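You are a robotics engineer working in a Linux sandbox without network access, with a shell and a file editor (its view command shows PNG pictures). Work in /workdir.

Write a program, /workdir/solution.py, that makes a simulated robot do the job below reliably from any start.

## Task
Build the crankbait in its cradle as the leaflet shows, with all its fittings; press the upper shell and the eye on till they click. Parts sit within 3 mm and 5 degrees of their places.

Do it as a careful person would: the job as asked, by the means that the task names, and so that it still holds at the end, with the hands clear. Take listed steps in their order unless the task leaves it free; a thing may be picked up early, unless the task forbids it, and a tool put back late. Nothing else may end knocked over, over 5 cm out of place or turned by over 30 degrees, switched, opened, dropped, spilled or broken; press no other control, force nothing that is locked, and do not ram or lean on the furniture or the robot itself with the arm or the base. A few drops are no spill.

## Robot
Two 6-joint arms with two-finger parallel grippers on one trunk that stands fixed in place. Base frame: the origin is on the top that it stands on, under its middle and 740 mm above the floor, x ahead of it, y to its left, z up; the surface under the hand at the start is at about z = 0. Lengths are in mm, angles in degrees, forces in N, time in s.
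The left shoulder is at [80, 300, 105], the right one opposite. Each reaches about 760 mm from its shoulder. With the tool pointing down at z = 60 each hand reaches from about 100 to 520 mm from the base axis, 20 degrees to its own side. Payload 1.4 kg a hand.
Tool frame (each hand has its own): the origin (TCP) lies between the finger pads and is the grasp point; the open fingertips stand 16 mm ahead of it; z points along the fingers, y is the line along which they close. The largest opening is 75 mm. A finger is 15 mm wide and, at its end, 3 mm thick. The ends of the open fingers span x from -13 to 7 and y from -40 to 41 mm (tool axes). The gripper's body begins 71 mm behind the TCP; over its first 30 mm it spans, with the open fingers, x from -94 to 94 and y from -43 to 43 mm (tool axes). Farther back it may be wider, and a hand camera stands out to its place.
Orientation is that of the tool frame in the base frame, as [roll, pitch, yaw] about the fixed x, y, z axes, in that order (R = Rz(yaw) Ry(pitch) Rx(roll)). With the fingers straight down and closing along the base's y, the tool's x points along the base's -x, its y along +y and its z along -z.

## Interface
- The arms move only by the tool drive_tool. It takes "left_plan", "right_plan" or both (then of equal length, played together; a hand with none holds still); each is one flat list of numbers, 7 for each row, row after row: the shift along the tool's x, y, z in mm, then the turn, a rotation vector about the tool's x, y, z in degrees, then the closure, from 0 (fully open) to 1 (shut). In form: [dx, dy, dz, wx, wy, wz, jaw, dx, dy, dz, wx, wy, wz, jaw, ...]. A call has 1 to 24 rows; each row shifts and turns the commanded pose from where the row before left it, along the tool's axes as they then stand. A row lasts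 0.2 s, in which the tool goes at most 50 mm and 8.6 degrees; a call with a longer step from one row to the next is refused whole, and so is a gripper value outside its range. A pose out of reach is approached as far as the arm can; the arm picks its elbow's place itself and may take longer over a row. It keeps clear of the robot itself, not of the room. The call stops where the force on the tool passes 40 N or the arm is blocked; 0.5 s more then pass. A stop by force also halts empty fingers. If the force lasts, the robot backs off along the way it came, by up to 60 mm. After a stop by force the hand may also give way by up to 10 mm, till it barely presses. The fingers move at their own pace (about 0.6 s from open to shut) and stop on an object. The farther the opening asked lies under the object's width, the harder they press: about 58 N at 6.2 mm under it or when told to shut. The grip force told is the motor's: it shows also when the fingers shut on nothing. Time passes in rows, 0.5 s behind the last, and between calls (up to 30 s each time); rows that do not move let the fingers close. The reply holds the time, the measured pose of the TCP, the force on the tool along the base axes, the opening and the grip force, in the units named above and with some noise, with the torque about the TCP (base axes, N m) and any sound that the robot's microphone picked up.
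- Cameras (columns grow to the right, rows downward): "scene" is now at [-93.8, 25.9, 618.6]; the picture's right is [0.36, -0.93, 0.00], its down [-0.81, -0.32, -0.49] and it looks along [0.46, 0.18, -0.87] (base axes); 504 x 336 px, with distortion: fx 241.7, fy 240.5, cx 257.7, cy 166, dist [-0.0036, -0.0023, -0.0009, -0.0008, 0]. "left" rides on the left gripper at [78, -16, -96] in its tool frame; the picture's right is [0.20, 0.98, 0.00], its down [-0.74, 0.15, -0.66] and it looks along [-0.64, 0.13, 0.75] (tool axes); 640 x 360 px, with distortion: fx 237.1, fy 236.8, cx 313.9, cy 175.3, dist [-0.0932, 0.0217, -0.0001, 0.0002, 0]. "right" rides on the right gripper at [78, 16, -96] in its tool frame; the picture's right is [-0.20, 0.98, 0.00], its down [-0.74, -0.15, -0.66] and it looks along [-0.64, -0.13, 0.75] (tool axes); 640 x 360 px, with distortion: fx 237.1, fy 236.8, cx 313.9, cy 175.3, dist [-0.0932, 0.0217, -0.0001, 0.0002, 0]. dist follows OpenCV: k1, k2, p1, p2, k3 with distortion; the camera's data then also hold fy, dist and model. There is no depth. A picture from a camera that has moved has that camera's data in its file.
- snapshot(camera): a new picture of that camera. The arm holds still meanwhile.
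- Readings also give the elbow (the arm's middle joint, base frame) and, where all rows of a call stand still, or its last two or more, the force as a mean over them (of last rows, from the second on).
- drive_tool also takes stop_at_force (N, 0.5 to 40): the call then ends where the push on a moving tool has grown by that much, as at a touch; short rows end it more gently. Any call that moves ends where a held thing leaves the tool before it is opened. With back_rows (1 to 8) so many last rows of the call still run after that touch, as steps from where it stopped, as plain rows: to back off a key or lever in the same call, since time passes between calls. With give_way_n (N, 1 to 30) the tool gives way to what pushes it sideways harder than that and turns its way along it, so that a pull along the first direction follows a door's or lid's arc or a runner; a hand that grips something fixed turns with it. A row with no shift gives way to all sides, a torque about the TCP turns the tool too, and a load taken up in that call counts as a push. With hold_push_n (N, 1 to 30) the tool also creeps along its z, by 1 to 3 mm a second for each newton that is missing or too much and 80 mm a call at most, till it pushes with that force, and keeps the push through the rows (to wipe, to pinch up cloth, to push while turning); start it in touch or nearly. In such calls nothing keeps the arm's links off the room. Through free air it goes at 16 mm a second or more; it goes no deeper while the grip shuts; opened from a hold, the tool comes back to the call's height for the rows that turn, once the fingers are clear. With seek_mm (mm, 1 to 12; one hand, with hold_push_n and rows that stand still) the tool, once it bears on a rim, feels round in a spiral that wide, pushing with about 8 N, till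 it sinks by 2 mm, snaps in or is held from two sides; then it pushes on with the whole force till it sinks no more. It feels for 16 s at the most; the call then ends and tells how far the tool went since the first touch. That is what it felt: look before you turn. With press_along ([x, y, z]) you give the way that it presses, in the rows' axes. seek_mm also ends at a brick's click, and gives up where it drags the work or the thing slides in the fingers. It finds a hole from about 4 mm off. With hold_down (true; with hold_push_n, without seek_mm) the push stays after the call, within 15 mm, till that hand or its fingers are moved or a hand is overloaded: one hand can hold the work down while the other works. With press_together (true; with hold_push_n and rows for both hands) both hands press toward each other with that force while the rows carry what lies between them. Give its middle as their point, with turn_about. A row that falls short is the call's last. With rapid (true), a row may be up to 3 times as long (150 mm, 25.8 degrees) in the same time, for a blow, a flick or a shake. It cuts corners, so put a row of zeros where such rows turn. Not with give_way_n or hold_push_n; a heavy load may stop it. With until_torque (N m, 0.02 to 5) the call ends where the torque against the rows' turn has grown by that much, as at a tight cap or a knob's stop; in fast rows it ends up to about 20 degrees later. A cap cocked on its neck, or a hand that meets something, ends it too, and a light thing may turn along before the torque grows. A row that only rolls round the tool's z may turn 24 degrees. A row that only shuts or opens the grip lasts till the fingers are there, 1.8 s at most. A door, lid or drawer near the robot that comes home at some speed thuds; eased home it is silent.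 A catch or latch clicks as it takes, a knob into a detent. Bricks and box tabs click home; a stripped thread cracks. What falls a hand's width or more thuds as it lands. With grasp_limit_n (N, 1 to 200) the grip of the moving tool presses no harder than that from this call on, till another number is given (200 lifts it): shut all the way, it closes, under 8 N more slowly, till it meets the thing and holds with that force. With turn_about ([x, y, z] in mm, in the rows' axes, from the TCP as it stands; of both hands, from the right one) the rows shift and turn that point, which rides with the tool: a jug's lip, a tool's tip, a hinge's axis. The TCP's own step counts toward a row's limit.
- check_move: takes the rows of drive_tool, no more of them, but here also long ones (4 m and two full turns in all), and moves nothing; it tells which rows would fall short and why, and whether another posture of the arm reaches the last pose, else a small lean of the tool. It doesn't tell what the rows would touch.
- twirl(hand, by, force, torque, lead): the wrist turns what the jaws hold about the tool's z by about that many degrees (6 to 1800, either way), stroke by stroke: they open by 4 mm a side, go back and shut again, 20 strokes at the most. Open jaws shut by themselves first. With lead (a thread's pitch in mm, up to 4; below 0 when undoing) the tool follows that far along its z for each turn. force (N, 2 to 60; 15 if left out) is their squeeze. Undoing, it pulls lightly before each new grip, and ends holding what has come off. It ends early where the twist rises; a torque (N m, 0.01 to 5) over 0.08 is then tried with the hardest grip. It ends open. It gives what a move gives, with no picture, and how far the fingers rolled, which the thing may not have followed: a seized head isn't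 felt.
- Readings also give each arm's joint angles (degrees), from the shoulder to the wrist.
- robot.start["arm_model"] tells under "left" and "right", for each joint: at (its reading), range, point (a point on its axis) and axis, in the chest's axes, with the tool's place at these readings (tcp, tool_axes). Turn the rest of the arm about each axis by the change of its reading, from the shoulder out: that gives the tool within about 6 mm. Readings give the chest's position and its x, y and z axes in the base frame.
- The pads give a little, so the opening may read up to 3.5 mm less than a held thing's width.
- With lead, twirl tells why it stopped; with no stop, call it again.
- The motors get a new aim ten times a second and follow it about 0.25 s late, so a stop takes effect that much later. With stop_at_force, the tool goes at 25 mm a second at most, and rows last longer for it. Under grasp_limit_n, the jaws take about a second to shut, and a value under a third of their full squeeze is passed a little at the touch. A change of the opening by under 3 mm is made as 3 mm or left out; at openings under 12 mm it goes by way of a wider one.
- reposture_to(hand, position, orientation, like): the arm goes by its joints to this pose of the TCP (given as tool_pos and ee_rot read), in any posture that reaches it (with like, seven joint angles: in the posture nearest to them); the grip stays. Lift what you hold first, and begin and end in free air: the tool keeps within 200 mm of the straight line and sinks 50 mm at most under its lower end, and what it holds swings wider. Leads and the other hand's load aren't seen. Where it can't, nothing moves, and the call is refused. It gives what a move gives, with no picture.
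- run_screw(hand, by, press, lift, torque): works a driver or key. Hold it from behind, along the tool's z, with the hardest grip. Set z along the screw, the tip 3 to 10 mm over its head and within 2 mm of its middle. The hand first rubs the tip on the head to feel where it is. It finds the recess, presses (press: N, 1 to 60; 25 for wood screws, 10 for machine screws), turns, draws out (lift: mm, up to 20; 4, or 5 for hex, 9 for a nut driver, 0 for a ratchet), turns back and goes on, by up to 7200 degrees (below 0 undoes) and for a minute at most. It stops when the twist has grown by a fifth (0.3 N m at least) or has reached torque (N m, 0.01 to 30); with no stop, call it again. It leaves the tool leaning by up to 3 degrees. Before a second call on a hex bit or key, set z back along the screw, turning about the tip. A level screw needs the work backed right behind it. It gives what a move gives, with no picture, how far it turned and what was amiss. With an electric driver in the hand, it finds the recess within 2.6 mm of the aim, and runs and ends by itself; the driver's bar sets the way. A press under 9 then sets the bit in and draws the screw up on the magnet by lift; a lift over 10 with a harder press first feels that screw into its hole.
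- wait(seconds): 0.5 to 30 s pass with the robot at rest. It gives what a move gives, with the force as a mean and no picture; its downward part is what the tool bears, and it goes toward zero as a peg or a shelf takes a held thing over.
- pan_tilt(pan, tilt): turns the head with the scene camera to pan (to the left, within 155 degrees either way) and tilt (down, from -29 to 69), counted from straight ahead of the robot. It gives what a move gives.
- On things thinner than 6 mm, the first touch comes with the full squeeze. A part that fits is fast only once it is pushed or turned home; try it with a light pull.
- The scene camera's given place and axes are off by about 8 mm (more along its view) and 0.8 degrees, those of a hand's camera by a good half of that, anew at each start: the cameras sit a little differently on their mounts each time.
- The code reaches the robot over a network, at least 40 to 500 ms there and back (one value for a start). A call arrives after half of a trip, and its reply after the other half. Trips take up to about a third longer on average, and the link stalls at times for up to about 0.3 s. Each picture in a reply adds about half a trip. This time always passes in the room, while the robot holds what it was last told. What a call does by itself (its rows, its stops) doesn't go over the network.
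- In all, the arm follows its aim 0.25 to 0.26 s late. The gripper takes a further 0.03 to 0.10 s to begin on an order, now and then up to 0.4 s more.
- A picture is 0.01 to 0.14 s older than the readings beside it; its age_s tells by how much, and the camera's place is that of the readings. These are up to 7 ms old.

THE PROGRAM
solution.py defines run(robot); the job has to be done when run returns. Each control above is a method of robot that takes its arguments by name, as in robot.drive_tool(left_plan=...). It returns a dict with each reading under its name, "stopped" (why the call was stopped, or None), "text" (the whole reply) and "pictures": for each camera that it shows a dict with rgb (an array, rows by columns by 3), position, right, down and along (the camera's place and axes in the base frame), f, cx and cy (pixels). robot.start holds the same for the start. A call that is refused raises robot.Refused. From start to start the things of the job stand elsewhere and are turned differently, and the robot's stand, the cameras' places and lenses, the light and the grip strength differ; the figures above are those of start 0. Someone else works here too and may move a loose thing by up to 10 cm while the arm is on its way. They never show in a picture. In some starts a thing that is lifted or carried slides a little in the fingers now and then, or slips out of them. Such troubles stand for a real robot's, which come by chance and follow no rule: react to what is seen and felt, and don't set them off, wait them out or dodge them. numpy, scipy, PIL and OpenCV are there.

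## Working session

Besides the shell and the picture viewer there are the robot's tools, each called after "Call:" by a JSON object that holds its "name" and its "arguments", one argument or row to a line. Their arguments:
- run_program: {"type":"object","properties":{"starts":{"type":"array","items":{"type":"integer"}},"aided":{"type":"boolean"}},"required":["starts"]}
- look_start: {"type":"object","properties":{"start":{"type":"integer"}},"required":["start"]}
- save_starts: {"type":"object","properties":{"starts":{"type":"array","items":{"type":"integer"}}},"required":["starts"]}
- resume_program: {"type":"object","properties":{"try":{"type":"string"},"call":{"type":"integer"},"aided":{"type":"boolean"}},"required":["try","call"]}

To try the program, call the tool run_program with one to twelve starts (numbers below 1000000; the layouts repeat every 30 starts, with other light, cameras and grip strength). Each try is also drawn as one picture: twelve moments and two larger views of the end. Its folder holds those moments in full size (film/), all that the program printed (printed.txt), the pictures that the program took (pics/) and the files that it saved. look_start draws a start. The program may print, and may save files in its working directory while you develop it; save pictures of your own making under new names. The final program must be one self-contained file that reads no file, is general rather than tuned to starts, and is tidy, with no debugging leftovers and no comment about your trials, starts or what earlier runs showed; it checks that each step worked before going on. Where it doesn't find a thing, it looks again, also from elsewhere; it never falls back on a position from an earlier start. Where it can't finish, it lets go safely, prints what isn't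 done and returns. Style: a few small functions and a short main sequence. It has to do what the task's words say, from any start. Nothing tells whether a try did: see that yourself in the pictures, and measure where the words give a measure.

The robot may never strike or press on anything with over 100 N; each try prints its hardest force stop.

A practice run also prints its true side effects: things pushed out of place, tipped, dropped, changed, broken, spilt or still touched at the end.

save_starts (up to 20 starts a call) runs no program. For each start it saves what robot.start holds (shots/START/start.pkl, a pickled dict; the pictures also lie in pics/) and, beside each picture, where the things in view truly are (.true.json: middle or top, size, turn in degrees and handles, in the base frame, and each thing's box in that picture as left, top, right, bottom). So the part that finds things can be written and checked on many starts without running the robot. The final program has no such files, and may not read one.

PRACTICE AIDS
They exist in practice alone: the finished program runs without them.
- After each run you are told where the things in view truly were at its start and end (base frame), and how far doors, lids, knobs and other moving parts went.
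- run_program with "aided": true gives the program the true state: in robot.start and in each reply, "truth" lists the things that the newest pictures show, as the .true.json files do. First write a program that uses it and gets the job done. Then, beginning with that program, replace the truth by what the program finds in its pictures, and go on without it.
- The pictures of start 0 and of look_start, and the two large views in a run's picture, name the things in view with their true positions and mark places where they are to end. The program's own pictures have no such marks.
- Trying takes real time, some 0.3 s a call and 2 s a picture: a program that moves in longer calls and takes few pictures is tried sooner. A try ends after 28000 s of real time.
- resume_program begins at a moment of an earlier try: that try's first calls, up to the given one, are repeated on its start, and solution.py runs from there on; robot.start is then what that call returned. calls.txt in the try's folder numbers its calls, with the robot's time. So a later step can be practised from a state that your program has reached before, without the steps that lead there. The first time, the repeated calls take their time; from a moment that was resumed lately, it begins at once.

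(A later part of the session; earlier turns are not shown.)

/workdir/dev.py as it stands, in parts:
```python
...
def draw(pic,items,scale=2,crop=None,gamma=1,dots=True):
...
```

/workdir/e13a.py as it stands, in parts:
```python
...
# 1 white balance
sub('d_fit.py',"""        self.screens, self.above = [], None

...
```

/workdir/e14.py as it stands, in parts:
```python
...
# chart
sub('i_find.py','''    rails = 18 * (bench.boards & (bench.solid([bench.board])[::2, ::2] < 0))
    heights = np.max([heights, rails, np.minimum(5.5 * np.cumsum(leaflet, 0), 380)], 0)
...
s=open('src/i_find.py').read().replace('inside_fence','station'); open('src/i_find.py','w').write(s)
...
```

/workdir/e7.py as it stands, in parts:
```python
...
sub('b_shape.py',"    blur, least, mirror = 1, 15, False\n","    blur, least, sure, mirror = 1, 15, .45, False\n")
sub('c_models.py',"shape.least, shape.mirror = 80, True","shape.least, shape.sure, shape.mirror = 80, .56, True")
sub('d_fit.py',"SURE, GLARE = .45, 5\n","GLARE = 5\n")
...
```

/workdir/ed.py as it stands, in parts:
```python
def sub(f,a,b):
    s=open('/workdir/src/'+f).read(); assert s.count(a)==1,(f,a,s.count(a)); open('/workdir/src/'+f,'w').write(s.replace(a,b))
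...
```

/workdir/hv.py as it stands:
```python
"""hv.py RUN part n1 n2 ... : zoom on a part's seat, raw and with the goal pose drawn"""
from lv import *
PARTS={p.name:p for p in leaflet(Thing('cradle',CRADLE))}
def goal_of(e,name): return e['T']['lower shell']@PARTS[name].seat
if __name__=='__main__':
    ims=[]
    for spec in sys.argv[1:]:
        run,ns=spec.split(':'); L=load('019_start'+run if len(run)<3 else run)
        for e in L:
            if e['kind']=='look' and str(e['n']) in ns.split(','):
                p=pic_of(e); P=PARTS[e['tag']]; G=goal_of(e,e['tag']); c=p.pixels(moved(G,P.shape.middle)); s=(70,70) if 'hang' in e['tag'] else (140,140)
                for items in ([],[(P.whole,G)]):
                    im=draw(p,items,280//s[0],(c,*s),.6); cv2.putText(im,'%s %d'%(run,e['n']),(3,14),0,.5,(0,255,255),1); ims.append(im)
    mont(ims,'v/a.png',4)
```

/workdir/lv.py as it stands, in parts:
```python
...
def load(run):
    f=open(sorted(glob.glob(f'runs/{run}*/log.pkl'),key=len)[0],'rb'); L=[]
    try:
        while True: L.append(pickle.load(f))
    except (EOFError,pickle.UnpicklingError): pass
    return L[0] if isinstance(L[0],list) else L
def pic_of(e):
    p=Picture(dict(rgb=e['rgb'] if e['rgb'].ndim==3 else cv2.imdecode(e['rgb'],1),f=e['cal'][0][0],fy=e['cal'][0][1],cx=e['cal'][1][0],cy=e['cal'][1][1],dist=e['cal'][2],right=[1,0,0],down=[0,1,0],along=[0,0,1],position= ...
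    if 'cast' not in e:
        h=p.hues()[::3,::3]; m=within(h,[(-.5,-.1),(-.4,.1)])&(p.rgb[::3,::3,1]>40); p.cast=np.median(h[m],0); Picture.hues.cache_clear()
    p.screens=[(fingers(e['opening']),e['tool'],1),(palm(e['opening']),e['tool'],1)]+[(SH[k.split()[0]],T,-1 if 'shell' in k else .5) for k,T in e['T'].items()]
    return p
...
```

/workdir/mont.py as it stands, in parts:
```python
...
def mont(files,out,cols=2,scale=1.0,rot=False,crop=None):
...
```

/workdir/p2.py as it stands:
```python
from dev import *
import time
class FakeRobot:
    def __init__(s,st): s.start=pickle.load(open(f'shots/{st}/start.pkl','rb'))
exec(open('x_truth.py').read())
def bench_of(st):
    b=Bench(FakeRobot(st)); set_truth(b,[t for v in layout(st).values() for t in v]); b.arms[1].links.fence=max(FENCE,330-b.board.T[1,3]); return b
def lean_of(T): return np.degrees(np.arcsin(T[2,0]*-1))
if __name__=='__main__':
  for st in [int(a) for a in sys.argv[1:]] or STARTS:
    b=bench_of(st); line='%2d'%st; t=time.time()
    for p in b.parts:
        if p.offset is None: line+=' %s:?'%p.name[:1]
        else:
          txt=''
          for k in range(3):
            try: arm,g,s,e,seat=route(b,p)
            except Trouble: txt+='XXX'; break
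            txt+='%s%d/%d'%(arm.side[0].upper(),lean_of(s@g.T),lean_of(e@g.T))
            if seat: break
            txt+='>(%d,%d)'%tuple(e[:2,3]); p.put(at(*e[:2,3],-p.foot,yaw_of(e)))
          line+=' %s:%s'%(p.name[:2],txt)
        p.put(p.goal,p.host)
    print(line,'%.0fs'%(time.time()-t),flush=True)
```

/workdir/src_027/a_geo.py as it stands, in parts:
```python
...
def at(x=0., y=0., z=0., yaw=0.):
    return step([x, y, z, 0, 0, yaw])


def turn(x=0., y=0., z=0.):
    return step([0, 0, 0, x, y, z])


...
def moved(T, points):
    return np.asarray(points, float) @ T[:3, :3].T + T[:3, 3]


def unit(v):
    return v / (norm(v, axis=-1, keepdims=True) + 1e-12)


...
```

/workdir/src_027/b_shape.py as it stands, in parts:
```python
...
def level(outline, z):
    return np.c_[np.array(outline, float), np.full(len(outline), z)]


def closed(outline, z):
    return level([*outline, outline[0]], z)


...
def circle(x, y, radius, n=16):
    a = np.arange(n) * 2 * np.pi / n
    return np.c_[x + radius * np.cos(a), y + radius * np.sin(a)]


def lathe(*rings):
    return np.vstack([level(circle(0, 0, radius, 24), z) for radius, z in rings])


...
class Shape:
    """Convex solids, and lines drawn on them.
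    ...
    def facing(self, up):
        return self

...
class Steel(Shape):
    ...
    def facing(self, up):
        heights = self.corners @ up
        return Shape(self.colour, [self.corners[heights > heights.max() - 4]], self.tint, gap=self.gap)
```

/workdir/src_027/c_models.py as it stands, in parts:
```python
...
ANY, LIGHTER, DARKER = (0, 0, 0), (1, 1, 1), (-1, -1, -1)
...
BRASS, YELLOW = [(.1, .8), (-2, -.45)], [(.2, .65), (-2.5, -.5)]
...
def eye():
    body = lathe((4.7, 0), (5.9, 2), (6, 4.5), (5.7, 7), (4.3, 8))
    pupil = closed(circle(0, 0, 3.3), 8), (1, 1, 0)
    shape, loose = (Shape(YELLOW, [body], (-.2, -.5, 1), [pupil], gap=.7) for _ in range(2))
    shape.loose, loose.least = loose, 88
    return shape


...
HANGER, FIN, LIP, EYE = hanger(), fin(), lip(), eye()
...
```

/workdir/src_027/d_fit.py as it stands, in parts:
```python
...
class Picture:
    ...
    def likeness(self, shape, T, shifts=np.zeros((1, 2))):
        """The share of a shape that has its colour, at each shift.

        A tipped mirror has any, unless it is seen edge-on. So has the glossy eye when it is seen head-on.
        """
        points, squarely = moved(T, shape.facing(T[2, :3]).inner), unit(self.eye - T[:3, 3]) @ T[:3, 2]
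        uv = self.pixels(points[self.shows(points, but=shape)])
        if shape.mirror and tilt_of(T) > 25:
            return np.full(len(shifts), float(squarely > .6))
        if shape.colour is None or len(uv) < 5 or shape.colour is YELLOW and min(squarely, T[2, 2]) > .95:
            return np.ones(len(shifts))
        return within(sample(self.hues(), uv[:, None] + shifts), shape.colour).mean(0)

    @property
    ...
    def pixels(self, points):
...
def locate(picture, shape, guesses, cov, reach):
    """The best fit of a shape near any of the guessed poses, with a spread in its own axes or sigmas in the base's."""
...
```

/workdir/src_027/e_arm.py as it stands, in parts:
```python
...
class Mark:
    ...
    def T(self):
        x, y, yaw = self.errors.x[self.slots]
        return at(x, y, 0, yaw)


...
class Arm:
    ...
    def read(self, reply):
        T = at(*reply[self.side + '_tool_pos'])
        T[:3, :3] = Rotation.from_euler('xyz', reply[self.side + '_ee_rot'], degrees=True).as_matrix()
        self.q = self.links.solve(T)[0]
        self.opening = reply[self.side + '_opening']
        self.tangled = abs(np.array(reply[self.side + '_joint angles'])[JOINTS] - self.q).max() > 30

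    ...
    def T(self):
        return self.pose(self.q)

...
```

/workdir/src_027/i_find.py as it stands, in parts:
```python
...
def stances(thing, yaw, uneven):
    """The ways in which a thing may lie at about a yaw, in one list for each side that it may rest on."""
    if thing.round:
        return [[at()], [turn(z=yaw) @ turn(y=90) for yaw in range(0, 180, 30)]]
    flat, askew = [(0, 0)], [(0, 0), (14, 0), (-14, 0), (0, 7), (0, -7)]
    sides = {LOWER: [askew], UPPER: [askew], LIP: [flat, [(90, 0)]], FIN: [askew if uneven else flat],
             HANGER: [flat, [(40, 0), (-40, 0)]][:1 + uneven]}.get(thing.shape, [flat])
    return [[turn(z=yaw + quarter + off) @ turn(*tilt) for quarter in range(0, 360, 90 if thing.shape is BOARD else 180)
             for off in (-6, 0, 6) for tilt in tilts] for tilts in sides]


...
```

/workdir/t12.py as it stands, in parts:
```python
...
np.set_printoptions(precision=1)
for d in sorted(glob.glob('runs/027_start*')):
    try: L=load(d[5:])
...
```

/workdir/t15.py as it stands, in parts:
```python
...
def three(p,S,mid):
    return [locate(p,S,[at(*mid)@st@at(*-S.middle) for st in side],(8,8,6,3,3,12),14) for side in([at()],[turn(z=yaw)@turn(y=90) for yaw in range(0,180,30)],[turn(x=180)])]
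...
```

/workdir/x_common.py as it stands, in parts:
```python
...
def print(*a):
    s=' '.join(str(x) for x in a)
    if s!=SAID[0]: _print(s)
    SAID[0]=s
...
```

```bash
cd /workdir && python - <<'E'
from ed import *
sub('c_models.py',"""    body = lathe((4.7, 0), (5.9, 2), (6, 4.5), (5.7, 7), (4.3, 8))
    pupil = closed(circle(0, 0, 3.3), 8), (1, 1, 0)
    shape, loose = (Shape(YELLOW, [body], (-.2, -.5, 1), [pupil], gap=.7) for _ in range(2))
""","""    body = lathe((5.5, 0), (5.9, 1.2), (6, 4.5), (5.7, 7), (4.3, 8))
    pupil, back = (closed(circle(0, 0, 3.3), 8), (1, 1, 0)), (closed(circle(0, 0, 5.5), 0), ANY)
    shape, loose = (Shape(YELLOW, [body], (-.2, -.5, 1), [pupil, back], gap=.7) for _ in range(2))
""")
sub('d_fit.py',"""        A tipped mirror has any, unless it is seen edge-on. So has the glossy eye when it is seen head-on.
        \"\"\"
        points, squarely = moved(T, shape.facing(T[2, :3]).inner), unit(self.eye - T[:3, 3]) @ T[:3, 2]
""","""        A tipped mirror has any, unless it is seen edge-on. So has the glossy eye when it is seen head-on;
        lying face down, it must show no trace of a pupil.
        \"\"\"
        face_down, squarely = shape.colour is YELLOW and T[2, 2] < -.9, unit(self.eye - T[:3, 3]) @ T[:3, 2]
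        points = moved(T, level(circle(0, 0, 2.2), 0) if face_down else shape.facing(T[2, :3]).inner)
""")
sub('d_fit.py',"shape.colour).mean(0)\n","shape.colour).mean(0) ** (8 if face_down else 1)\n")
sub('i_find.py',"""        return [[at()], [turn(z=yaw) @ turn(y=90) for yaw in range(0, 180, 30)]]
""","""        sides = [[at()], [turn(z=yaw) @ turn(y=90) for yaw in range(0, 180, 30)], [turn(x=180)]]
        return sides[:2] if thing.slug else sides
""")
E
cat > t16.py <<'E'
exec(open('t15.py').read().split('MS=[')[0])
S=EYE.loose
for e,t,f in pickle.load(open('eyes_ud.pkl','rb'))[:24]:
    p=pic_of(e); p.screens=[s for s in p.screens if s[0] is not EYE]
    g=three(p,S,moved(f[1],EYE.middle))
    print(e['n'],' '.join('%.2f'%x.score for x in g),end=' | ')
n=0;D=[]
for run,e,fits in pickle.load(open('eyes.pkl','rb')):
    w=e['where'].split('<')[0]
    if run=='025_start40' or w=='track': continue
    p=pic_of(e); p.screens=[s for s in p.screens if s[0] is not EYE]
    g=three(p,S,moved(fits[0][4],EYE.middle)); n+=1
    if g[2].score>g[0].score-.2: print(run,e['n'],e['where'][:16],' '.join('%.2f'%x.score for x in g))
    if w=='refit':
        f=locate(p,S,[fits[0][4]],(2,2,.1,.1,.1,3),8); D.append([*(f.T-fits[0][1])[:2,3],f.score-fits[0][2]])
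print(n,np.mean(D,0),np.std(D,0))
E
python t16.py | head -50; sed -i "s/runs\/027_start/runs\/02[67]_start/" t12.py; python t12.py | head -50
```

```text
511 0.55 0.58 0.89 | 513 0.57 0.63 0.83 | 517 0.66 0.60 0.96 | 519 0.70 0.61 0.91 | 521 0.62 0.66 0.86 | 538 0.32 0.69 0.87 | 540 0.36 0.69 0.91 | 543 0.29 0.69 0.87 | 545 0.68 0.81 0.88 | 562 0.27 0.63 0.83 | 564 0.31 0.73 0.95 | 569 0.56 0.68 0.79 | 572 0.67 0.69 1.00 | 575 0.52 0.65 0.86 | 578 0.67 0.59 0.99 | 580 0.66 0.52 0.96 | 640 0.22 0.63 0.63 | 707 0.41 0.46 0.29 | 711 0.37 0.45 0.55 | 745 0.39 0.30 0.00 | 791 0.24 0.35 0.21 | 024_start35 520 view<examine<fin 0.93 0.67 0.90
024_start51 703 view<examine<fin 0.92 0.71 0.94
024_start51 728 view<seated<g 0.22 0.44 0.04
024_start59 603 view<seated<g 0.11 0.55 0.09
025_start32 554 refit<pick<advan 0.11 0.00 0.00
025_start33 479 view<seated<g 0.19 0.56 0.00
025_start54 411 refit<pick<advan 0.99 0.64 0.86
025_start56 444 view<seated<g 0.17 0.41 0.01
026_start38 492 refit<pick<advan 0.93 0.79 0.86
026_start38 520 view<seated<g 0.18 0.38 0.00
026_start39 404 refit<pick<advan 0.98 0.57 0.86
026_start39 433 view<seated<g 0.15 0.25 0.00
026_start46 511 view<examine<fin 0.88 0.75 0.83
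026_start46 515 refit<pick<advan 0.96 0.63 0.87
026_start46 524 view<examine<fin 0.97 0.65 0.95
026_start46 532 refit<pick<advan 0.99 0.63 0.88
026_start66 514 view<seated<g 0.00 0.54 0.11
026_start73 735 view<seated<g 0.22 0.37 0.08
026_start73 831 view<seated<g 0.18 0.43 0.14
144 [-0.08 -0.05  0.02] [0.39 0.66 0.16]
6 34 538 l lean -5 mid-eye [4.  1.9 8.2] seen [4.2 2.6] 0.15  [ 0.8 -0.5 -8. ] 20True 
6 38 562 l lean -5 mid-eye [ 6.2 -1.4  7.9] seen [-1.6 -5.8] 0.32  [ 0.7  0.9 -8.8] 17 [  0.7  -0.1 -10.8] 24True 
6 39 438 l lean -5 mid-eye [4.7 1.2 7.6] seen [0.1 1.4] 0.05  [ 0.9  0.2 -7.8] 19 [ 0.5  0.2 -8.9] 28True 
6 44 457 l lean -5 mid-eye [ 6.3 -1.1  9. ] seen [0.2 0.8] 0.20  [-0.1  1.6 -8.7] 18 [-0.2  0.7 -9.8] 26True 
6 46 589 l lean -5 mid-eye [ 6.4 -1.2  9. ] seen [-2.7  0.4] 0.44  [-2.5 -0.6 -9.6] 18True 
6 48 519 l lean -5 mid-eye [6.8 0.9 8.4] seen [0.6 1.4] 0.50  [-0.8  0.6 -9.9] 19True 
6 52 479 l lean -5 mid-eye [4.1 0.3 8.7] seen [-0.4  3.3] 0.33  [ 1.   0.8 -9.1] 19True 
6 66 519 r lean -5 mid-eye [6.3 0.1 8.6] seen [-2.4 -0.1] 0.76  [-1.8 -0.3 -8.6] 18True 
6 73 740 l lean -5 mid-eye [6.6 1.2 8.4] seen [0. 0.] 0.00  [ 0.4  0.3 -8.4] 19 [-0.1  0.1 -9.3] 25 [  1.4   0.6 -11.6] 31False
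6 73 749 l lean -5 mid-eye [5.2 0.4 9.8] seen [-1.2 -0.3] 0.71  [ 2.1  3.2 -9.4] 17 [  2.3   3.9 -11.3] 27 [  3.5   4.5 -13.2] 30False
6 73 758 l lean -5 mid-eye [6.9 1.4 8.6] seen [-0.7  0.1] 0.68  [-2.3  3.8 -8.4] 19 [ -2.8   6.6 -11.5] 24 [ -2.5   6.9 -11.9] 30False
6 73 836 l lean -5 mid-eye [4.7 1.3 7.5] seen [0.8 3.7] 0.06  [ 1.9 -0.2 -8. ] 17 [ 1.4 -0.3 -8.5] 26 [  1.6   0.  -10.3] 30False
6 73 845 l lean -5 mid-eye [ 5.4 -1.   9.8] seen [-3.5 -0.4] 0.93  [-0.8  2.1 -9.7] 17True 
6 77 470 r lean -5 mid-eye [ 5.8 -0.9  8. ] seen [ 0.6 -0.4] 0.27  [-1.3  1.  -7. ] 18 [-1.5  1.5 -7.5] 27 [ -0.7   1.3 -10.8] 31False
6 77 479 r lean -5 mid-eye [ 5.9 -1.2  8.7] seen [-2.6 -0.9] 0.79  [-0.7  1.3 -9.4] 17True 
6 79 554 l lean -5 mid-eye [ 4.  -1.8  9. ] seen [0. 0.] 0.00  [ -0.5   0.2 -10.2] 16True 
7 102 728 r lean -10 mid-eye [ 2.9 -0.5  8.5] seen [ 1.1 -1.2] 0.48  [-1.5  2.1 -9.2] 16 [ -2.2   3.6 -12. ] 24 [ -2.7   5.3 -17.4] 28 [ -2.7   5.3 -17.4] 29False
7 102 739 r lean -15 mid-eye [ 1.7  1.6 12.7] seen [-2.9 -2.5] 0.49  [ -1.7  -1.2 -14.1] 14 [ -3.   -3.  -17.6] 24 [ -2.8  -1.3 -23.3] 29 [ -2.8  -1.3 -23.3] 27False
7 102 750 l lean -5 mid-eye [4.4 0.6 8.8] seen [10.  -2.7] 0.03  [-0.6  1.2 -9.2] 18 [ -0.9   1.5 -10.9] 28True 
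7 106 506 l lean -5 mid-eye [3.7 0.9 7.8] seen [4.8 0.4] 0.21  [-0.1  0.1 -8.6] 18True 
7 111 556 l lean -5 mid-eye [ 1.2 -1.   8.8] seen [0. 0.] 0.00  [ 1.   1.1 -9. ] 19True 
7 113 470 r lean -5 mid-eye [4.7 0.7 7.9] seen [0. 0.] 0.00  [-2.4  1.3 -8.9] 16True 
7 115 452 l lean -5 mid-eye [ 3.6 -0.4  7.6] seen [-3.5  1.3] 0.60  [-2.1 -1.8 -9. ] 16True 
7 117 629 l lean -5 mid-eye [ 4.5 -0.6  9.4] seen [ 8.4 -5.4] 0.06  [-1.8 -0.1 -9. ] 20True 
7 118 524 r lean -15 mid-eye [ 2.1 -1.2 10.4] seen [-2.8 -2.1] 0.46  [ -2.9   1.4 -12.4] 16 [ -3.7   1.6 -17.2] 25True 
7 119 531 l lean -5 mid-eye [3.9 1.8 6.6] seen [-9.2 -1.6] 0.07  [-0.9  0.2 -7.7] 18True 
7 95 492 r lean -15 mid-eye [2.2 0.8 9.4] seen [-0.7 -0.2] 0.47  [-0.5 -3.5 -9.7] 15 [ -1.   -6.2 -14. ] 24 [ -1.6  -7.4 -18.8] 29 [ -1.6  -7.4 -18.8] 28False
7 95 504 r lean -20 mid-eye [ 1.2  0.8 11. ] seen [ 0.2 -0.9] 0.40  [ -1.8   0.6 -11.8] 17 [ -1.2   0.1 -15.4] 25 [ -2.    0.7 -20.8] 29 [ -2.    0.7 -20.9] 30False
7 95 516 l lean -5 mid-eye [ 4.7 -1.2  8.8] seen [5.  7.5] 0.03  [-1.7  0.8 -9.1] 18True 
7 97 603 l lean -5 mid-eye [ 4.7 -1.3  8.5] seen [ 4.3 -3.6] 0.29  [-2.4 -0.1 -8.9] 17True 
7 98 585 l lean -5 mid-eye [4.3 0.1 7.9] seen [-1.5 -5.8] 0.39  [-1.6 -0.4 -9.2] 17True 
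```

```bash
cd /workdir && cat > t16.py <<'E'
exec(open('t15.py').read().split('MS=[')[0])
S=EYE.loose; ims=[]
for run,e,fits in pickle.load(open('eyes.pkl','rb')):
    if (run[4:],e['n']) not in [('start35',520),('start51',703),('start54',411),('start38',492),('start39',404),('start46',511),('start46',515),('start46',524)]: continue
    p=pic_of(e); p.screens=[s for s in p.screens if s[0] is not EYE]
    g=three(p,S,moved(fits[0][4],EYE.middle)); T=g[2].T
    print(run,e['n'],T[2,2].round(2),(p.likeness(S,T)**(1/8)).round(2), (unit(p.eye-T[:3,3])@T[:3,2]).round(2))
    ims.append(draw(p,[],8,(p.pixels(T[:3,3]),40,30),.8))
mont(ims,'v/a.png',4)
E
python t16.py
```

```text
024_start35 520 -1.0 [0.88] -0.76
024_start51 703 -1.0 [0.81] -0.83
025_start54 411 -1.0 [0.81] -0.91
026_start38 492 -1.0 [0.81] -0.71
026_start39 404 -1.0 [0.81] -0.97
026_start46 511 -0.99 [0.81] -0.68
026_start46 515 -1.0 [0.81] -0.78
026_start46 524 -1.0 [0.81] -0.85
```

View /workdir/v/a.png

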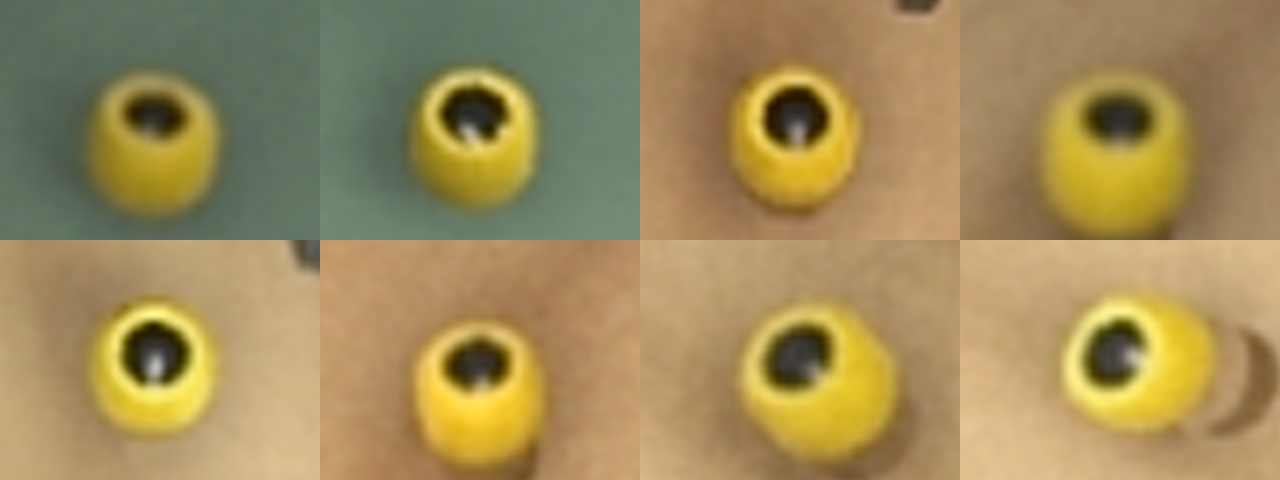

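```bash
cd /workdir && python - <<'E'
from ed import *
sub('d_fit.py',"level(circle(0, 0, 2.2), 0)","level(circle(0, 0, 1.2), 0)")
E
cat > t16.py <<'E'
exec(open('t15.py').read().split('MS=[')[0])
S=EYE.loose
for e,t,f in pickle.load(open('eyes_ud.pkl','rb'))[:17]:
    p=pic_of(e); p.screens=[s for s in p.screens if s[0] is not EYE]
    g=three(p,S,moved(f[1],EYE.middle))
    print(e['n'],' '.join('%.2f'%x.score for x in g),end=' | ')
print()
for run,e,fits in pickle.load(open('eyes.pkl','rb')):
    w=e['where'].split('<')[0]
    if run=='025_start40' or w=='track' or 'seated' in e['where']: continue
    p=pic_of(e); p.screens=[s for s in p.screens if s[0] is not EYE]
    g=three(p,S,moved(fits[0][4],EYE.middle))
    if g[2].score>g[0].score-.3: print(run,e['n'],e['where'][:16],' '.join('%.2f'%x.score for x in g))
E
python t16.py | head -50; cat src/g_bench.py
```

```text
511 0.55 0.58 0.89 | 513 0.57 0.63 0.83 | 517 0.66 0.60 0.96 | 519 0.70 0.61 0.91 | 521 0.62 0.66 0.86 | 538 0.32 0.69 0.87 | 540 0.36 0.69 0.91 | 543 0.29 0.69 0.87 | 545 0.68 0.81 0.88 | 562 0.27 0.63 0.83 | 564 0.31 0.73 0.95 | 569 0.56 0.68 0.79 | 572 0.67 0.69 1.00 | 575 0.52 0.65 0.86 | 578 0.67 0.59 0.99 | 580 0.66 0.52 0.96 | 640 0.22 0.63 0.63 | 
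025_start32 554 refit<pick<advan 0.11 0.00 0.00
025_start32 615 view<examine<fin 0.49 0.39 0.20
026_start73 771 refit<pick<advan 0.61 0.39 0.37


# ---------------------------------------------------------------- what is known of the table

CORNER, CELLS = np.array([-150, -750]), np.array([900, 1600])


def cells(points):
    k = np.clip((points[..., :2] - CORNER + .5).astype(int), 0, CELLS - 1)
    return k[..., 0], k[..., 1]


def heap(heights, solid):
    """Raises a height map to the top of a convex solid."""
    faces = np.unique(ConvexHull(solid).equations.round(5), axis=0)
    (x0, y0, _), (x1, y1, _) = np.floor(solid.min(0)), np.ceil(solid.max(0))
    grid = np.mgrid[x0:x1 + 1, y0:y1 + 1].reshape(2, -1).T
    meet = (.5 - grid @ faces[:, :2].T - faces[:, 3]) / (faces[:, 2] + 1e-7)
    top, bottom = meet[:, faces[:, 2] >= 0].min(1), meet[:, faces[:, 2] < 0].max(1)
    k = cells(grid[top > bottom])
    heights[k] = np.maximum(heights[k], top[top > bottom] - .5)


class Bench:
    """The arms, and the things on the table as far as they are known."""

    def __init__(self, robot):
        self.robot, self.errors = robot, Errors()
        self.arms = [Arm(robot, side, self.errors) for side in ('left', 'right')]
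        self.cradle, self.board = Thing('cradle', CRADLE), Thing('board', BOARD)
        self.parts = leaflet(self.cradle)
        self.things = [self.cradle, self.board, *self.parts]
        self.clutter, self.boards, self.bumps = None, None, np.full(CELLS, -1, np.float32)
        self.pictures, self.explained, self.surveyed = [], False, False

    @property
    def clicks(self):
        return sum(arm.clicks for arm in self.arms)

    def snapped(self, part):
        """Whether a part that has to be pressed on has clicked since it was taken up."""
        return bool(part.spots and part.grip) and self.clicks > part.clicks

    @property
    def oriented(self):
        """Whether the last look showed the cradle or a shell in it."""
        return any(thing.seen for thing in self.things if thing is not self.board)

    def known(self):
        return [thing for thing in self.things if thing.known]

    def solid(self, things=None, but=None):
        """A height map of these things, or of all that are known to lie on the table."""
        heights = np.full(CELLS, -1, np.float32)
        for thing in self.things if things is None else things:
            if thing.known and not thing.held and (but is None or but not in (thing, thing.anchor)):
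                for solid in thing.shape.solids + thing.shape.supports:
                    heap(heights, moved(thing.T, solid))
        return heights

    def ground(self, but=None):
        """Two height maps: what a hand must not touch, and what it had better keep off."""
        heights = np.maximum(self.solid(but=but), self.bumps)
        return np.maximum([grown(heights, 1), grown(heights, 5) + 3], self.clutter)

    def floor(self, part):
        """A height map of what a part may lie on."""
        shells = [other for other in self.parts if other.shell and other.placed]
        heights = self.solid([self.cradle, self.board, *shells], part)
        return np.maximum(heights, 12 * self.boards.repeat(2, 0).repeat(2, 1))

    def mark(self, thing, T):
        """Makes a level thing a landmark."""
        thing.anchor, thing.offset = Mark(self.errors, T), at(z=T[2, 3])

    def stage(self, picture, arm):
        """Tells a picture where its camera truly stood, and what may hide things in it."""
        picture.camera = arm.T @ arm.mount
        picture.screens = [(shape(arm.opening), arm.T, 1) for shape in (fingers, palm)]
        picture.screens += [(thing.shape, thing.T, -1 if thing.shell else .5) for thing in self.known()]

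    def sight(self, arm, picture, thing):
        """Learns from how a landmark shows; false if it does not show."""
        self.errors.cov[thing.anchor.slots, thing.anchor.slots] += (.05, .05, .02) if thing in self.parts else .005
        if norm(thing.T[:3, 3] - picture.eye) > 520 or len(picture.edges(thing.shape, thing.T)[0]) < 70:
            return False
        loose = spread(10, 10, 10, 4, 4, 4)
        found = locate(picture, thing.shape, [thing.T], loose, 6)
        if found.score < .6:
            found = locate(picture, thing.shape, [thing.T @ turn(z=yaw) for yaw in range(-8, 9, 2)], loose, 36)
        if found.score < .55 or found.count < 60:
            return False
        shown = inv(found.T) @ picture.camera
        return self.errors.learn(lambda: unstep(shown @ inv(arm.T @ arm.mount) @ thing.T),
                                 np.r_[arm.slots, thing.anchor.slots],
                                 3 * found.cov + spread(.1, .1, .1, .1, .1, .05))

    def look(self, arm):
        """Takes a picture with a hand's camera and sets the arm's errors by the landmarks in it."""
        picture = arm.snapshot()
        for thing in self.things:
            thing.seen = False
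            if isinstance(thing.anchor, Mark):
                self.stage(picture, arm)
                thing.seen = self.sight(arm, picture, thing)
        self.stage(picture, arm)
        return picture
```

```bash
cd /workdir && cat sm.py | head -70
```

```text
"""smoke test with a perfect kinematic robot and no pictures"""
exec(open('p2.py').read().split("if __name__")[0].replace('from dev import *',"exec(open('dev.py').read())"))
exec(open('src/z_main.py').read())
class Fake:
    Refused=type('Refused',(Exception,),{})
    def __init__(s,st):
        s.start=pickle.load(open(f'shots/{st}/start.pkl','rb')); s.T={}; s.o={'left':75,'right':75}; s.n=0; s.b=None; s.snap=False
        for a in('left','right'):
            T=at(*s.start[a+'_tool_pos']); T[:3,:3]=Rotation.from_euler('xyz',s.start[a+'_ee_rot'],degrees=True).as_matrix(); s.T[a]=T
    def reply(s):
        r=dict(stopped=None,text='heard: snap' if s.snap else ''); s.snap=False; s.n+=1
        for a,arm in zip(('left','right'),s.b.arms):
            T=s.T[a]; r.update({a+'_tool_pos':T[:3,3],a+'_ee_rot':Rotation.from_matrix(T[:3,:3]).as_euler('xyz',degrees=True),a+'_opening':s.o[a],a+'_contact_force':[0,0,0],a+'_joint angles':np.insert(arm.links.solve(T)[0],2,0)})
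        return r
    def drive_tool(s,**k):
        a='left' if 'left_plan' in k else 'right'; rows=np.reshape(k[a+'_plan'],(-1,7)); assert len(rows)<=24 and norm(rows[:,:3],axis=1).max()<50 and norm(rows[:,3:6],axis=1).max()<8.6
        for r in rows: s.T[a]=s.T[a]@step(r[:6])
        f=sys._getframe(1); names=[]
        while f: 
            names.append(f.f_code.co_name)
            if f.f_code.co_name=='pick': g=f.f_locals.get('grip')
            f=f.f_back
        if rows[-1,6]<1: s.o[a]=75*(1-rows[-1,6])
        elif 'set_jaws' in names: s.o[a]=g.width-1.2 if 'pick' in names else 0
        if 'press' in names and 'bear' in names: s.snap=rng.random()<.3
        if 'bear' in names: s.T[a]=s.b.arms[a=='right'].links.pose(s.b.arms[a=='right'].solve(sys._getframe(2).f_locals['stages'][-1][0])[0]); s.fix=a
        r=s.reply()
        if 'bear' in names: r['stopped']='x'
        return r
    def reposture_to(s,hand,position,orientation,like):
        T=at(*position); T[:3,:3]=Rotation.from_euler('xyz',orientation,degrees=True).as_matrix(); print('rp%.1f'%norm(T[:3,3]-s.T[hand][:3,3]),end=' '); s.T[hand]=T; return s.reply()
rng=np.random.default_rng(0)
class Pic: pass
def look(b,arm):
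    p=Pic(); p.eye=(arm.T@arm.mount)[:3,3]; p.arm=arm; b.cradle.seen=True; return p
Bench.look=look; track=lambda b,a: b.look(a); refit=lambda *a: None; seated=lambda b,p: True
def find(b,p): p.put(at(z=max(0,-moved(p.T,p.shape.corners)[:,2].min()))@p.T); view(b,p.middle,150)
_w=work_in
def work_in(b,a,p,s): return _w(b,a,p,s) and rng.random()<.6
_adv=advance
def advance(b,p): print(p.name,end='; ',flush=True); _adv(b,p)
for st in map(int,sys.argv[1:]):
    R=Fake(st); b=Bench(R); R.b=b; set_truth(b,[t for v in layout(st).values() for t in v]); b.surveyed=True; b.arms[1].links.fence=max(FENCE,330-b.board.T[1,3])
    for p in b.parts:
        p.flat=p.on_board is not None
        if not p.known: p.put(at(200,-20,0))
    assemble(b); withdraw(b); print('\n',st,R.n,'fence',b.arms[1].links.fence,'parked room',b.arms[1].links.room(PARKED,b.arms[1].links.pose(PARKED)),b.arms[1].links.pose(PARKED)[:3,3])
```

```bash
cd /workdir && for r in 117 97; do echo == $r; python lv.py 027_start$r 0 900 q | head -50; done
```

```text
== 117
  >> work_in True [-0.9 -0.4  2.6] q [35. 29. 92. 72. 87. 10.]
  >> seated True
  >> work_in True [0.  0.6 3.5] q [54. 46. 61. 70. 75. 95.]
  >> seated True
  >> work_in True [0.5 0.5 2.6] q [ 51.  41.  71.  63.  75. 108.]
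  >> seated True
  >> work_in True [-0.   0.2  0.7] q [31. 30. 89. 72. 86. 20.]
  >> seated True
  >> work_in True [0.6 0.6 2.5] q [ 46.  45.  63.  67.  75. 102.]
  >> seated True
  >> hook_in True [0.6 0.6 0.1] q [ 38.   7. 118.  55.  91. 102.]
  >> seated True
  >> hook_in True [0.5 0.4 1.4] q [ 35.  15. 109.  56.  90.  99.]
  >> seated True
  >> hook_in True [-2.1  1.2 -1. ] q [67. 42. 64. 65. 96. 47.]
  >> seated True
  >> hook_in True [-1.7  0.9  0.6] q [ 60.  49.  59.  66. 109. -98.]
  >> seated True
  >> work_in False [-0.6 -1.  10. ] q [ 38.   5. 116.  50.  92.  14.]
  >> work_in True [-0.  -0.6  2. ] q [ 38.   6. 117.  47.  92.  14.]
  >> seated True
  >> press True (0, 0)
  >> work_in False [-0.2  3.1  5.3] q [ 57.  43.  65.  66.  70. 100.]
  >> work_in False [0.4 2.6 3.7] q [56. 43. 65. 67. 70. 99.]
  >> work_in False [0.1 2.8 3.7] q [57. 43. 65. 66. 70. 99.]
  >> set_down 
  >> work_in True [-0.2 -0.4  2.6] q [ 37.  15. 107.  69.  88.  11.]
  >> seated True
  >> press True (0, 0)
== 97
  >> work_in True [ 0.  -0.2  0.3] q [ 22.  11. 115.  59.  88.  22.]
  >> seated True
  >> work_in True [ 0.  -0.4  0.3] q [ 57.  50.  59.  66.  64. 105.]
  >> seated True
  >> work_in True [0.4 0.1 3.7] q [51. 55. 59. 63. 48. 99.]
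  >> seated True
  >> set_down 
  >> work_in False [-2.4  1.2 10.4] q [ 12.  16. 108.  71.  78.  40.]
  >> work_in True [-0.3  0.3  1.4] q [ 11.  17. 109.  69.  79.  40.]
  >> seated True
  >> work_in True [0.3 0.4 1.1] q [ 11.  21. 103.  72.  79.  40.]
  >> seated True
  >> hook_in False [17.   8.8  4. ] q [ 63.  32.  87.  31.  77. -18.]
  >> hook_in True [ 0.3 -0.  -0.3] q [ 63.  33.  84.  37.  76. -18.]
  >> seated True
  >> hook_in True [ 0.1  0.7 -0.1] q [ 59.  39.  75.  41.  75. -21.]
  >> seated True
  >> hook_in True [-1.2  0.9 -0.6] q [ 11.   7. 128.  65.  64.  52.]
  >> seated True
  >> hook_in True [-0.1  0.4  0. ] q [ 21.   5. 123.  27. 101.  20.]
  >> seated True
  >> work_in True [0.1 0.  1.4] q [ 22.  11. 114.  67.  84.  23.]
  >> seated True
  >> press True (0, 0)
  >> work_in True [-0.8  1.3  4. ] q [ 62.  46.  60.  67.  69. 112.]
  >> seated False
  >> work_in False [-1.6  1.2  4.7] q [ 21.  -1. 124.  69.  82.  37.]
  >> work_in True [0.  0.1 3.4] q [ 22.  -0. 124.  68.  82.  37.]
  >> seated True
  >> press True (0, 0)
```

```bash
cd /workdir && python - <<'E'
from lv import *
for run,tag in(('027_start117','eye'),('027_start97','eye')):
    L=load(run); n=[e['n'] for e in L if e['tag']==tag]; print(run,n[0],n[-1])
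E
python lv.py 027_start117 490 580 | cut -c1-190 | head -50
```

```text
027_start117 520 632
027_start97 524 606
#491 upper shell track<hover<insert l tip [278.8 117.3  64.2] o52.8 F0.2 cb fit [293.4 111.6  63.4] y-21.6 t0.4 s0.72 n349 true [296, 116, 71] y-21 t1
#493 upper shell track<watch<line_up l tip [277.4 118.6  36.6] o52.8 F-1.3 cb fit [291.9 113.3  35.9] y-21.4 t0.4 s0.77 n354 true [295, 117, 43] y-21 t0
#495 upper shell track<watch<line_up l tip [279.4 117.7  38.1] o52.8 F0.0 cb fit [293.7 111.6  37.4] y-22.5 t0.7 s0.80 n347 true [297, 116, 45] y-22 t1
#497 upper shell track<watch<line_up l tip [277.8 117.7  39.3] o52.8 F-1.4 cb fit [292.1 111.6  38.6] y-22.8 t0.7 s0.79 n347 true [295, 116, 46] y-22 t1
#499 upper shell track<watch<line_up l tip [278.7 119.6  38.1] o52.8 F-2.4 cb fit [293.2 113.6  37.2] y-22.1 t0.4 s0.80 n350 true [296, 118, 45] y-21 t0
#502 upper shell track<watch<work_in l tip [278.  117.1  29.8] o52.8 F-0.6 cb fit [292.4 110.9  29. ] y-22.7 t0.6 s0.82 n343 true [296, 116, 36] y-22 t0
#504 upper shell track<watch<work_in l tip [278.3 117.7  26.6] o52.8 F2.1 cb fit [292.8 111.6  25.9] y-22.6 t0.6 s0.82 n342 true [296, 116, 33] y-22 t1
  >> work_in True [-0.  -0.6  2. ] q [ 38.   6. 117.  47.  92.  14.]
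#509 upper shell view<seated<g l tip [287.5 119.2 123.6] o64.7 F-2.1 cb 
#511 upper shell view<seated<g l tip [329.3  30.8 102.1] o64.7 F-1.2 cb fit [292.6 112.   24.9] y-22.7 t0.8 s0.85 n692 true [296, 117, 32] y-22 t0
  >> seated True
#514 upper shell hover<press<g l tip [290.9 112.4  72.5] o0.0 F0.3 cb 
#516 upper shell press<g<<genexpr> l tip [289.5 112.7  47.5] o0.0 F-0.7 cb 
  >> press True (0, 0)
#523 eye refit<pick<advance r tip [ 341.1 -136.9   63.3] o23.9 F0.4 b fit [ 340.4 -138.6   18. ] y-89.8 t0.0 s0.86 n96 true [347, -134, 22] y-90 t0
#526 eye refit<pick<advance r tip [ 341.  -133.7   42.7] o23.9 F-0.2 b fit [ 340.4 -138.6   18. ] y-90.2 t0.0 s0.87 n96 true [347, -134, 22] y-90 t0
#530 eye pick<advance<advance r tip [ 340.5 -134.5   21.4] o10.7 F-0.8 b 
#532 eye track<pick<advance r tip [ 340.7 -134.2   58.2] o10.7 F1.0 b fit [ 340.9 -138.1   54.9] y-90.0 t0.2 s0.95 n60 true [347, -134, 59] y-90 t0
#534 eye track<hover<insert r tip [232.7 139.9  78.7] o10.7 F-0.1 cbu fit [235.4 138.1  75.8] y-37.0 t5.1 s0.70 n56 true [239, 141, 81] y-37 t1
#537 eye watch<line_up<work_in r tip [231.7 142.7  42.6] o10.7 F-1.0 cbu 
#539 eye watch<line_up<work_in r tip [235.1 141.9  42.7] o10.7 F-1.0 cbu 
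#542 eye watch<line_up<work_in r tip [234.4 143.3  43. ] o10.7 F-1.1 cbu 
#544 eye watch<line_up<work_in r tip [235.4 144.2  47.6] o10.7 F-0.4 cbu 
#547 eye watch<work_in<g r tip [236.7 146.9  42.6] o10.7 F0.0 cbu 
  >> work_in False [-0.2  3.1  5.3] q [ 57.  43.  65.  66.  70. 100.]
#551 eye track<hover<insert r tip [236.2 146.1  76.2] o10.7 F0.3 cbu fit [239.1 144.   73.1] y-39.9 t2.7 s0.79 n56 true [242, 148, 78] y-40 t1
#553 eye watch<line_up<work_in r tip [235.9 144.8  45.6] o10.7 F0.9 cbu 
#555 eye watch<line_up<work_in r tip [234.5 143.9  45.3] o10.7 F-0.3 cbu 
#557 eye watch<line_up<work_in r tip [237.7 145.1  48.2] o10.7 F-0.7 cbu 
#559 eye watch<line_up<work_in r tip [235.3 143.9  45.9] o10.7 F-1.3 cbu 
#562 eye watch<work_in<g r tip [237.5 145.7  41. ] o10.7 F-0.5 cbu 
  >> work_in False [0.4 2.6 3.7] q [56. 43. 65. 67. 70. 99.]
#566 eye track<hover<insert r tip [237.  145.2  77.2] o10.7 F0.2 cbu fit [239.8 143.2  74.3] y-39.6 t3.0 s0.79 n56 true [243, 146, 79] y-40 t1
#569 eye watch<line_up<work_in r tip [235.9 145.   46.7] o10.7 F-0.8 cbu 
#572 eye watch<line_up<work_in r tip [236.4 144.3  45.5] o10.7 F1.0 cbu 
#575 eye watch<line_up<work_in r tip [235.4 144.6  46.1] o10.7 F-1.4 cbu 
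#578 eye watch<work_in<g r tip [236.7 146.5  41. ] o10.7 F-1.3 cbu 
  >> work_in False [0.1 2.8 3.7] q [57. 43. 65. 66. 70. 99.]
```

```bash
cd /workdir && python iv.py 027_start117 534 632 | cut -c1-200 | head -50; python lv.py 027_start117 544 578 vn > /dev/null
```

```text
534 track<hover<insert r F-0 cbu s0.70 belief [-0.5 -1.7 41.5] rot [  1.  -0. -15.] | true [-1. -3. 43.] y-15 t1
537 watch<line_up<work_in r F-1 cbu  belief [-2.5  0.3  5.3] rot [ -0.   0. -17.] | true [-3. -0.  6.] y-17 t0
539 watch<line_up<work_in r F-1 cbu  belief [1.  0.7 5.4] rot [ -1.  -0. -18.] | true [-0.  0.  6.] y-18 t1
542 watch<line_up<work_in r F-1 cbu  belief [-0.2  1.8  5.7] rot [ -0.   0. -19.] | true [-2.  1.  6.] y-18 t0
544 watch<line_up<work_in r F-0 cbu  belief [ 0.4  3.  10.3] rot [  0.   0. -18.] | true [-1.  3. 11.] y-18 t0
547 watch<work_in<g r F0 cbu  belief [0.6 5.9 5.3] rot [  1.   0. -18.] | true [-0.  5.  6.] y-18 t1
551 track<hover<insert r F0 cbu s0.79 belief [ 0.4  5.1 38.9] rot [  1.   0. -18.] | true [-1.  5. 40.] y-18 t1
553 watch<line_up<work_in r F1 cbu  belief [0.6 3.7 8.3] rot [  0.   0. -18.] | true [-1.  3.  9.] y-18 t0
555 watch<line_up<work_in r F-0 cbu  belief [-0.4  2.4  8. ] rot [  0.   0. -18.] | true [-2.  1.  9.] y-18 t0
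557 watch<line_up<work_in r F-1 cbu  belief [ 2.1  4.7 10.9] rot [  1.   0. -18.] | true [ 1.  5. 12.] y-18 t1
559 watch<line_up<work_in r F-1 cbu  belief [0.4 2.7 8.6] rot [ -0.   0. -18.] | true [-1.  2.  9.] y-18 t0
562 watch<work_in<g r F-0 cbu  belief [1.7 5.1 3.7] rot [  1.  -0. -18.] | true [0. 4. 4.] y-18 t1
566 track<hover<insert r F0 cbu s0.79 belief [ 1.4  4.5 39.9] rot [  1.  -0. -18.] | true [ 0.  4. 41.] y-18 t1
569 watch<line_up<work_in r F-1 cbu  belief [0.5 3.8 9.5] rot [  0.   0. -18.] | true [-1.  3. 10.] y-18 t0
572 watch<line_up<work_in r F1 cbu  belief [1.3 3.4 8.2] rot [  0.  -0. -18.] | true [-1.  3.  9.] y-18 t0
575 watch<line_up<work_in r F-1 cbu  belief [0.2 3.3 8.8] rot [  0.   0. -18.] | true [-1.  3.  9.] y-17 t0
578 watch<work_in<g r F-1 cbu  belief [0.7 5.5 3.7] rot [  1.   0. -18.] | true [-0.  5.  4.] y-18 t1
582 track<set_down<g r F1 cb s1.00 belief [   5.8 -143.6  -12.8] rot [ 0.  0. 22.] | true [   6. -144.  -13.] y22 t0
584 track<set_down<g r F0 cb s0.97 belief [   9.7 -143.9  -27.5] rot [ 0. -0. 22.] | true [  11. -144.  -27.] y22 t1
590 view<examine<find r F-0 cbu s0.97 belief [   7.9 -146.2  -34.2] rot [ 0. -0. 22.] | true [   9. -147.  -34.] y22 t0
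592 view<examine<find r F-0 cu s0.78 belief [   9.8 -147.3  -43.5] rot [-0. -4. 21.] | true [   9. -147.  -34.] y22 t0
597 refit<pick<advance l F0 cb s0.81 belief [   8.7 -147.5  -34. ] rot [   0.   -0. -161.] | true [   9. -147.  -34.] y22 t0
599 refit<pick<advance l F1 cb s0.95 belief [   8.2 -146.4  -34. ] rot [   0.   -0. -162.] | true [   9. -147.  -34.] y22 t0
601 refit<pick<advance l F-1 cb s0.95 belief [   8.3 -146.4  -34. ] rot [   0.   -0. -162.] | true [   9. -147.  -34.] y22 t0
604 pick<advance<advance l F0 cb  belief [   8.2 -146.3  -34. ] rot [   0.   -0. -162.] | true [   9. -146.  -34.] y23 t1
606 track<pick<advance l F-1 cb s0.94 belief [   7.4 -143.9    1.1] rot [  -0.   -0. -162.] | true [   8. -144.    2.] y24 t1
608 track<hover<insert l F-0 cbu s0.50 belief [-1.8  2.5 35.9] rot [ 0. -1. -2.] | true [-3.  2. 36.] y-176 t2
610 watch<line_up<work_in l F1 cbu  belief [0.4 2.7 7.7] rot [-0.  0. -1.] | true [-1.  2.  8.] y-176 t1
612 watch<line_up<work_in l F-0 cbu  belief [-0.2  2.7  8.1] rot [-0. -0. -1.] | true [-1.  3.  8.] y-176 t1
614 watch<line_up<work_in l F1 cbu  belief [1.2 2.1 7.9] rot [-0. -0. -2.] | true [0. 1. 8.] y-176 t1
617 watch<work_in<g l F1 cbu  belief [0.7 1.9 2.6] rot [-0. -0. -1.] | true [-1.  2.  3.] y-176 t1
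622 view<seated<g l F1 cbu  belief [1.  2.2 0. ] rot [ 0.  0. -2.] | true [-1.  1.  3.] y-176 t0
624 view<seated<g l F0 cu s0.64 belief [0.5 2.1 0. ] rot [ 0.  0. -1.] | true [-1.  1.  3.] y-176 t0
627 hover<press<g l F-0 cbu  belief [0.7 2.1 0. ] rot [ 0.  0. -1.] | true [-1.  1.  3.] y-176 t0
629 press<g<<genexpr> l F-1 cbu  belief [0.8 2.  0. ] rot [ 0.  0. -1.] | true [-1.  1.  3.] y-176 t0
```

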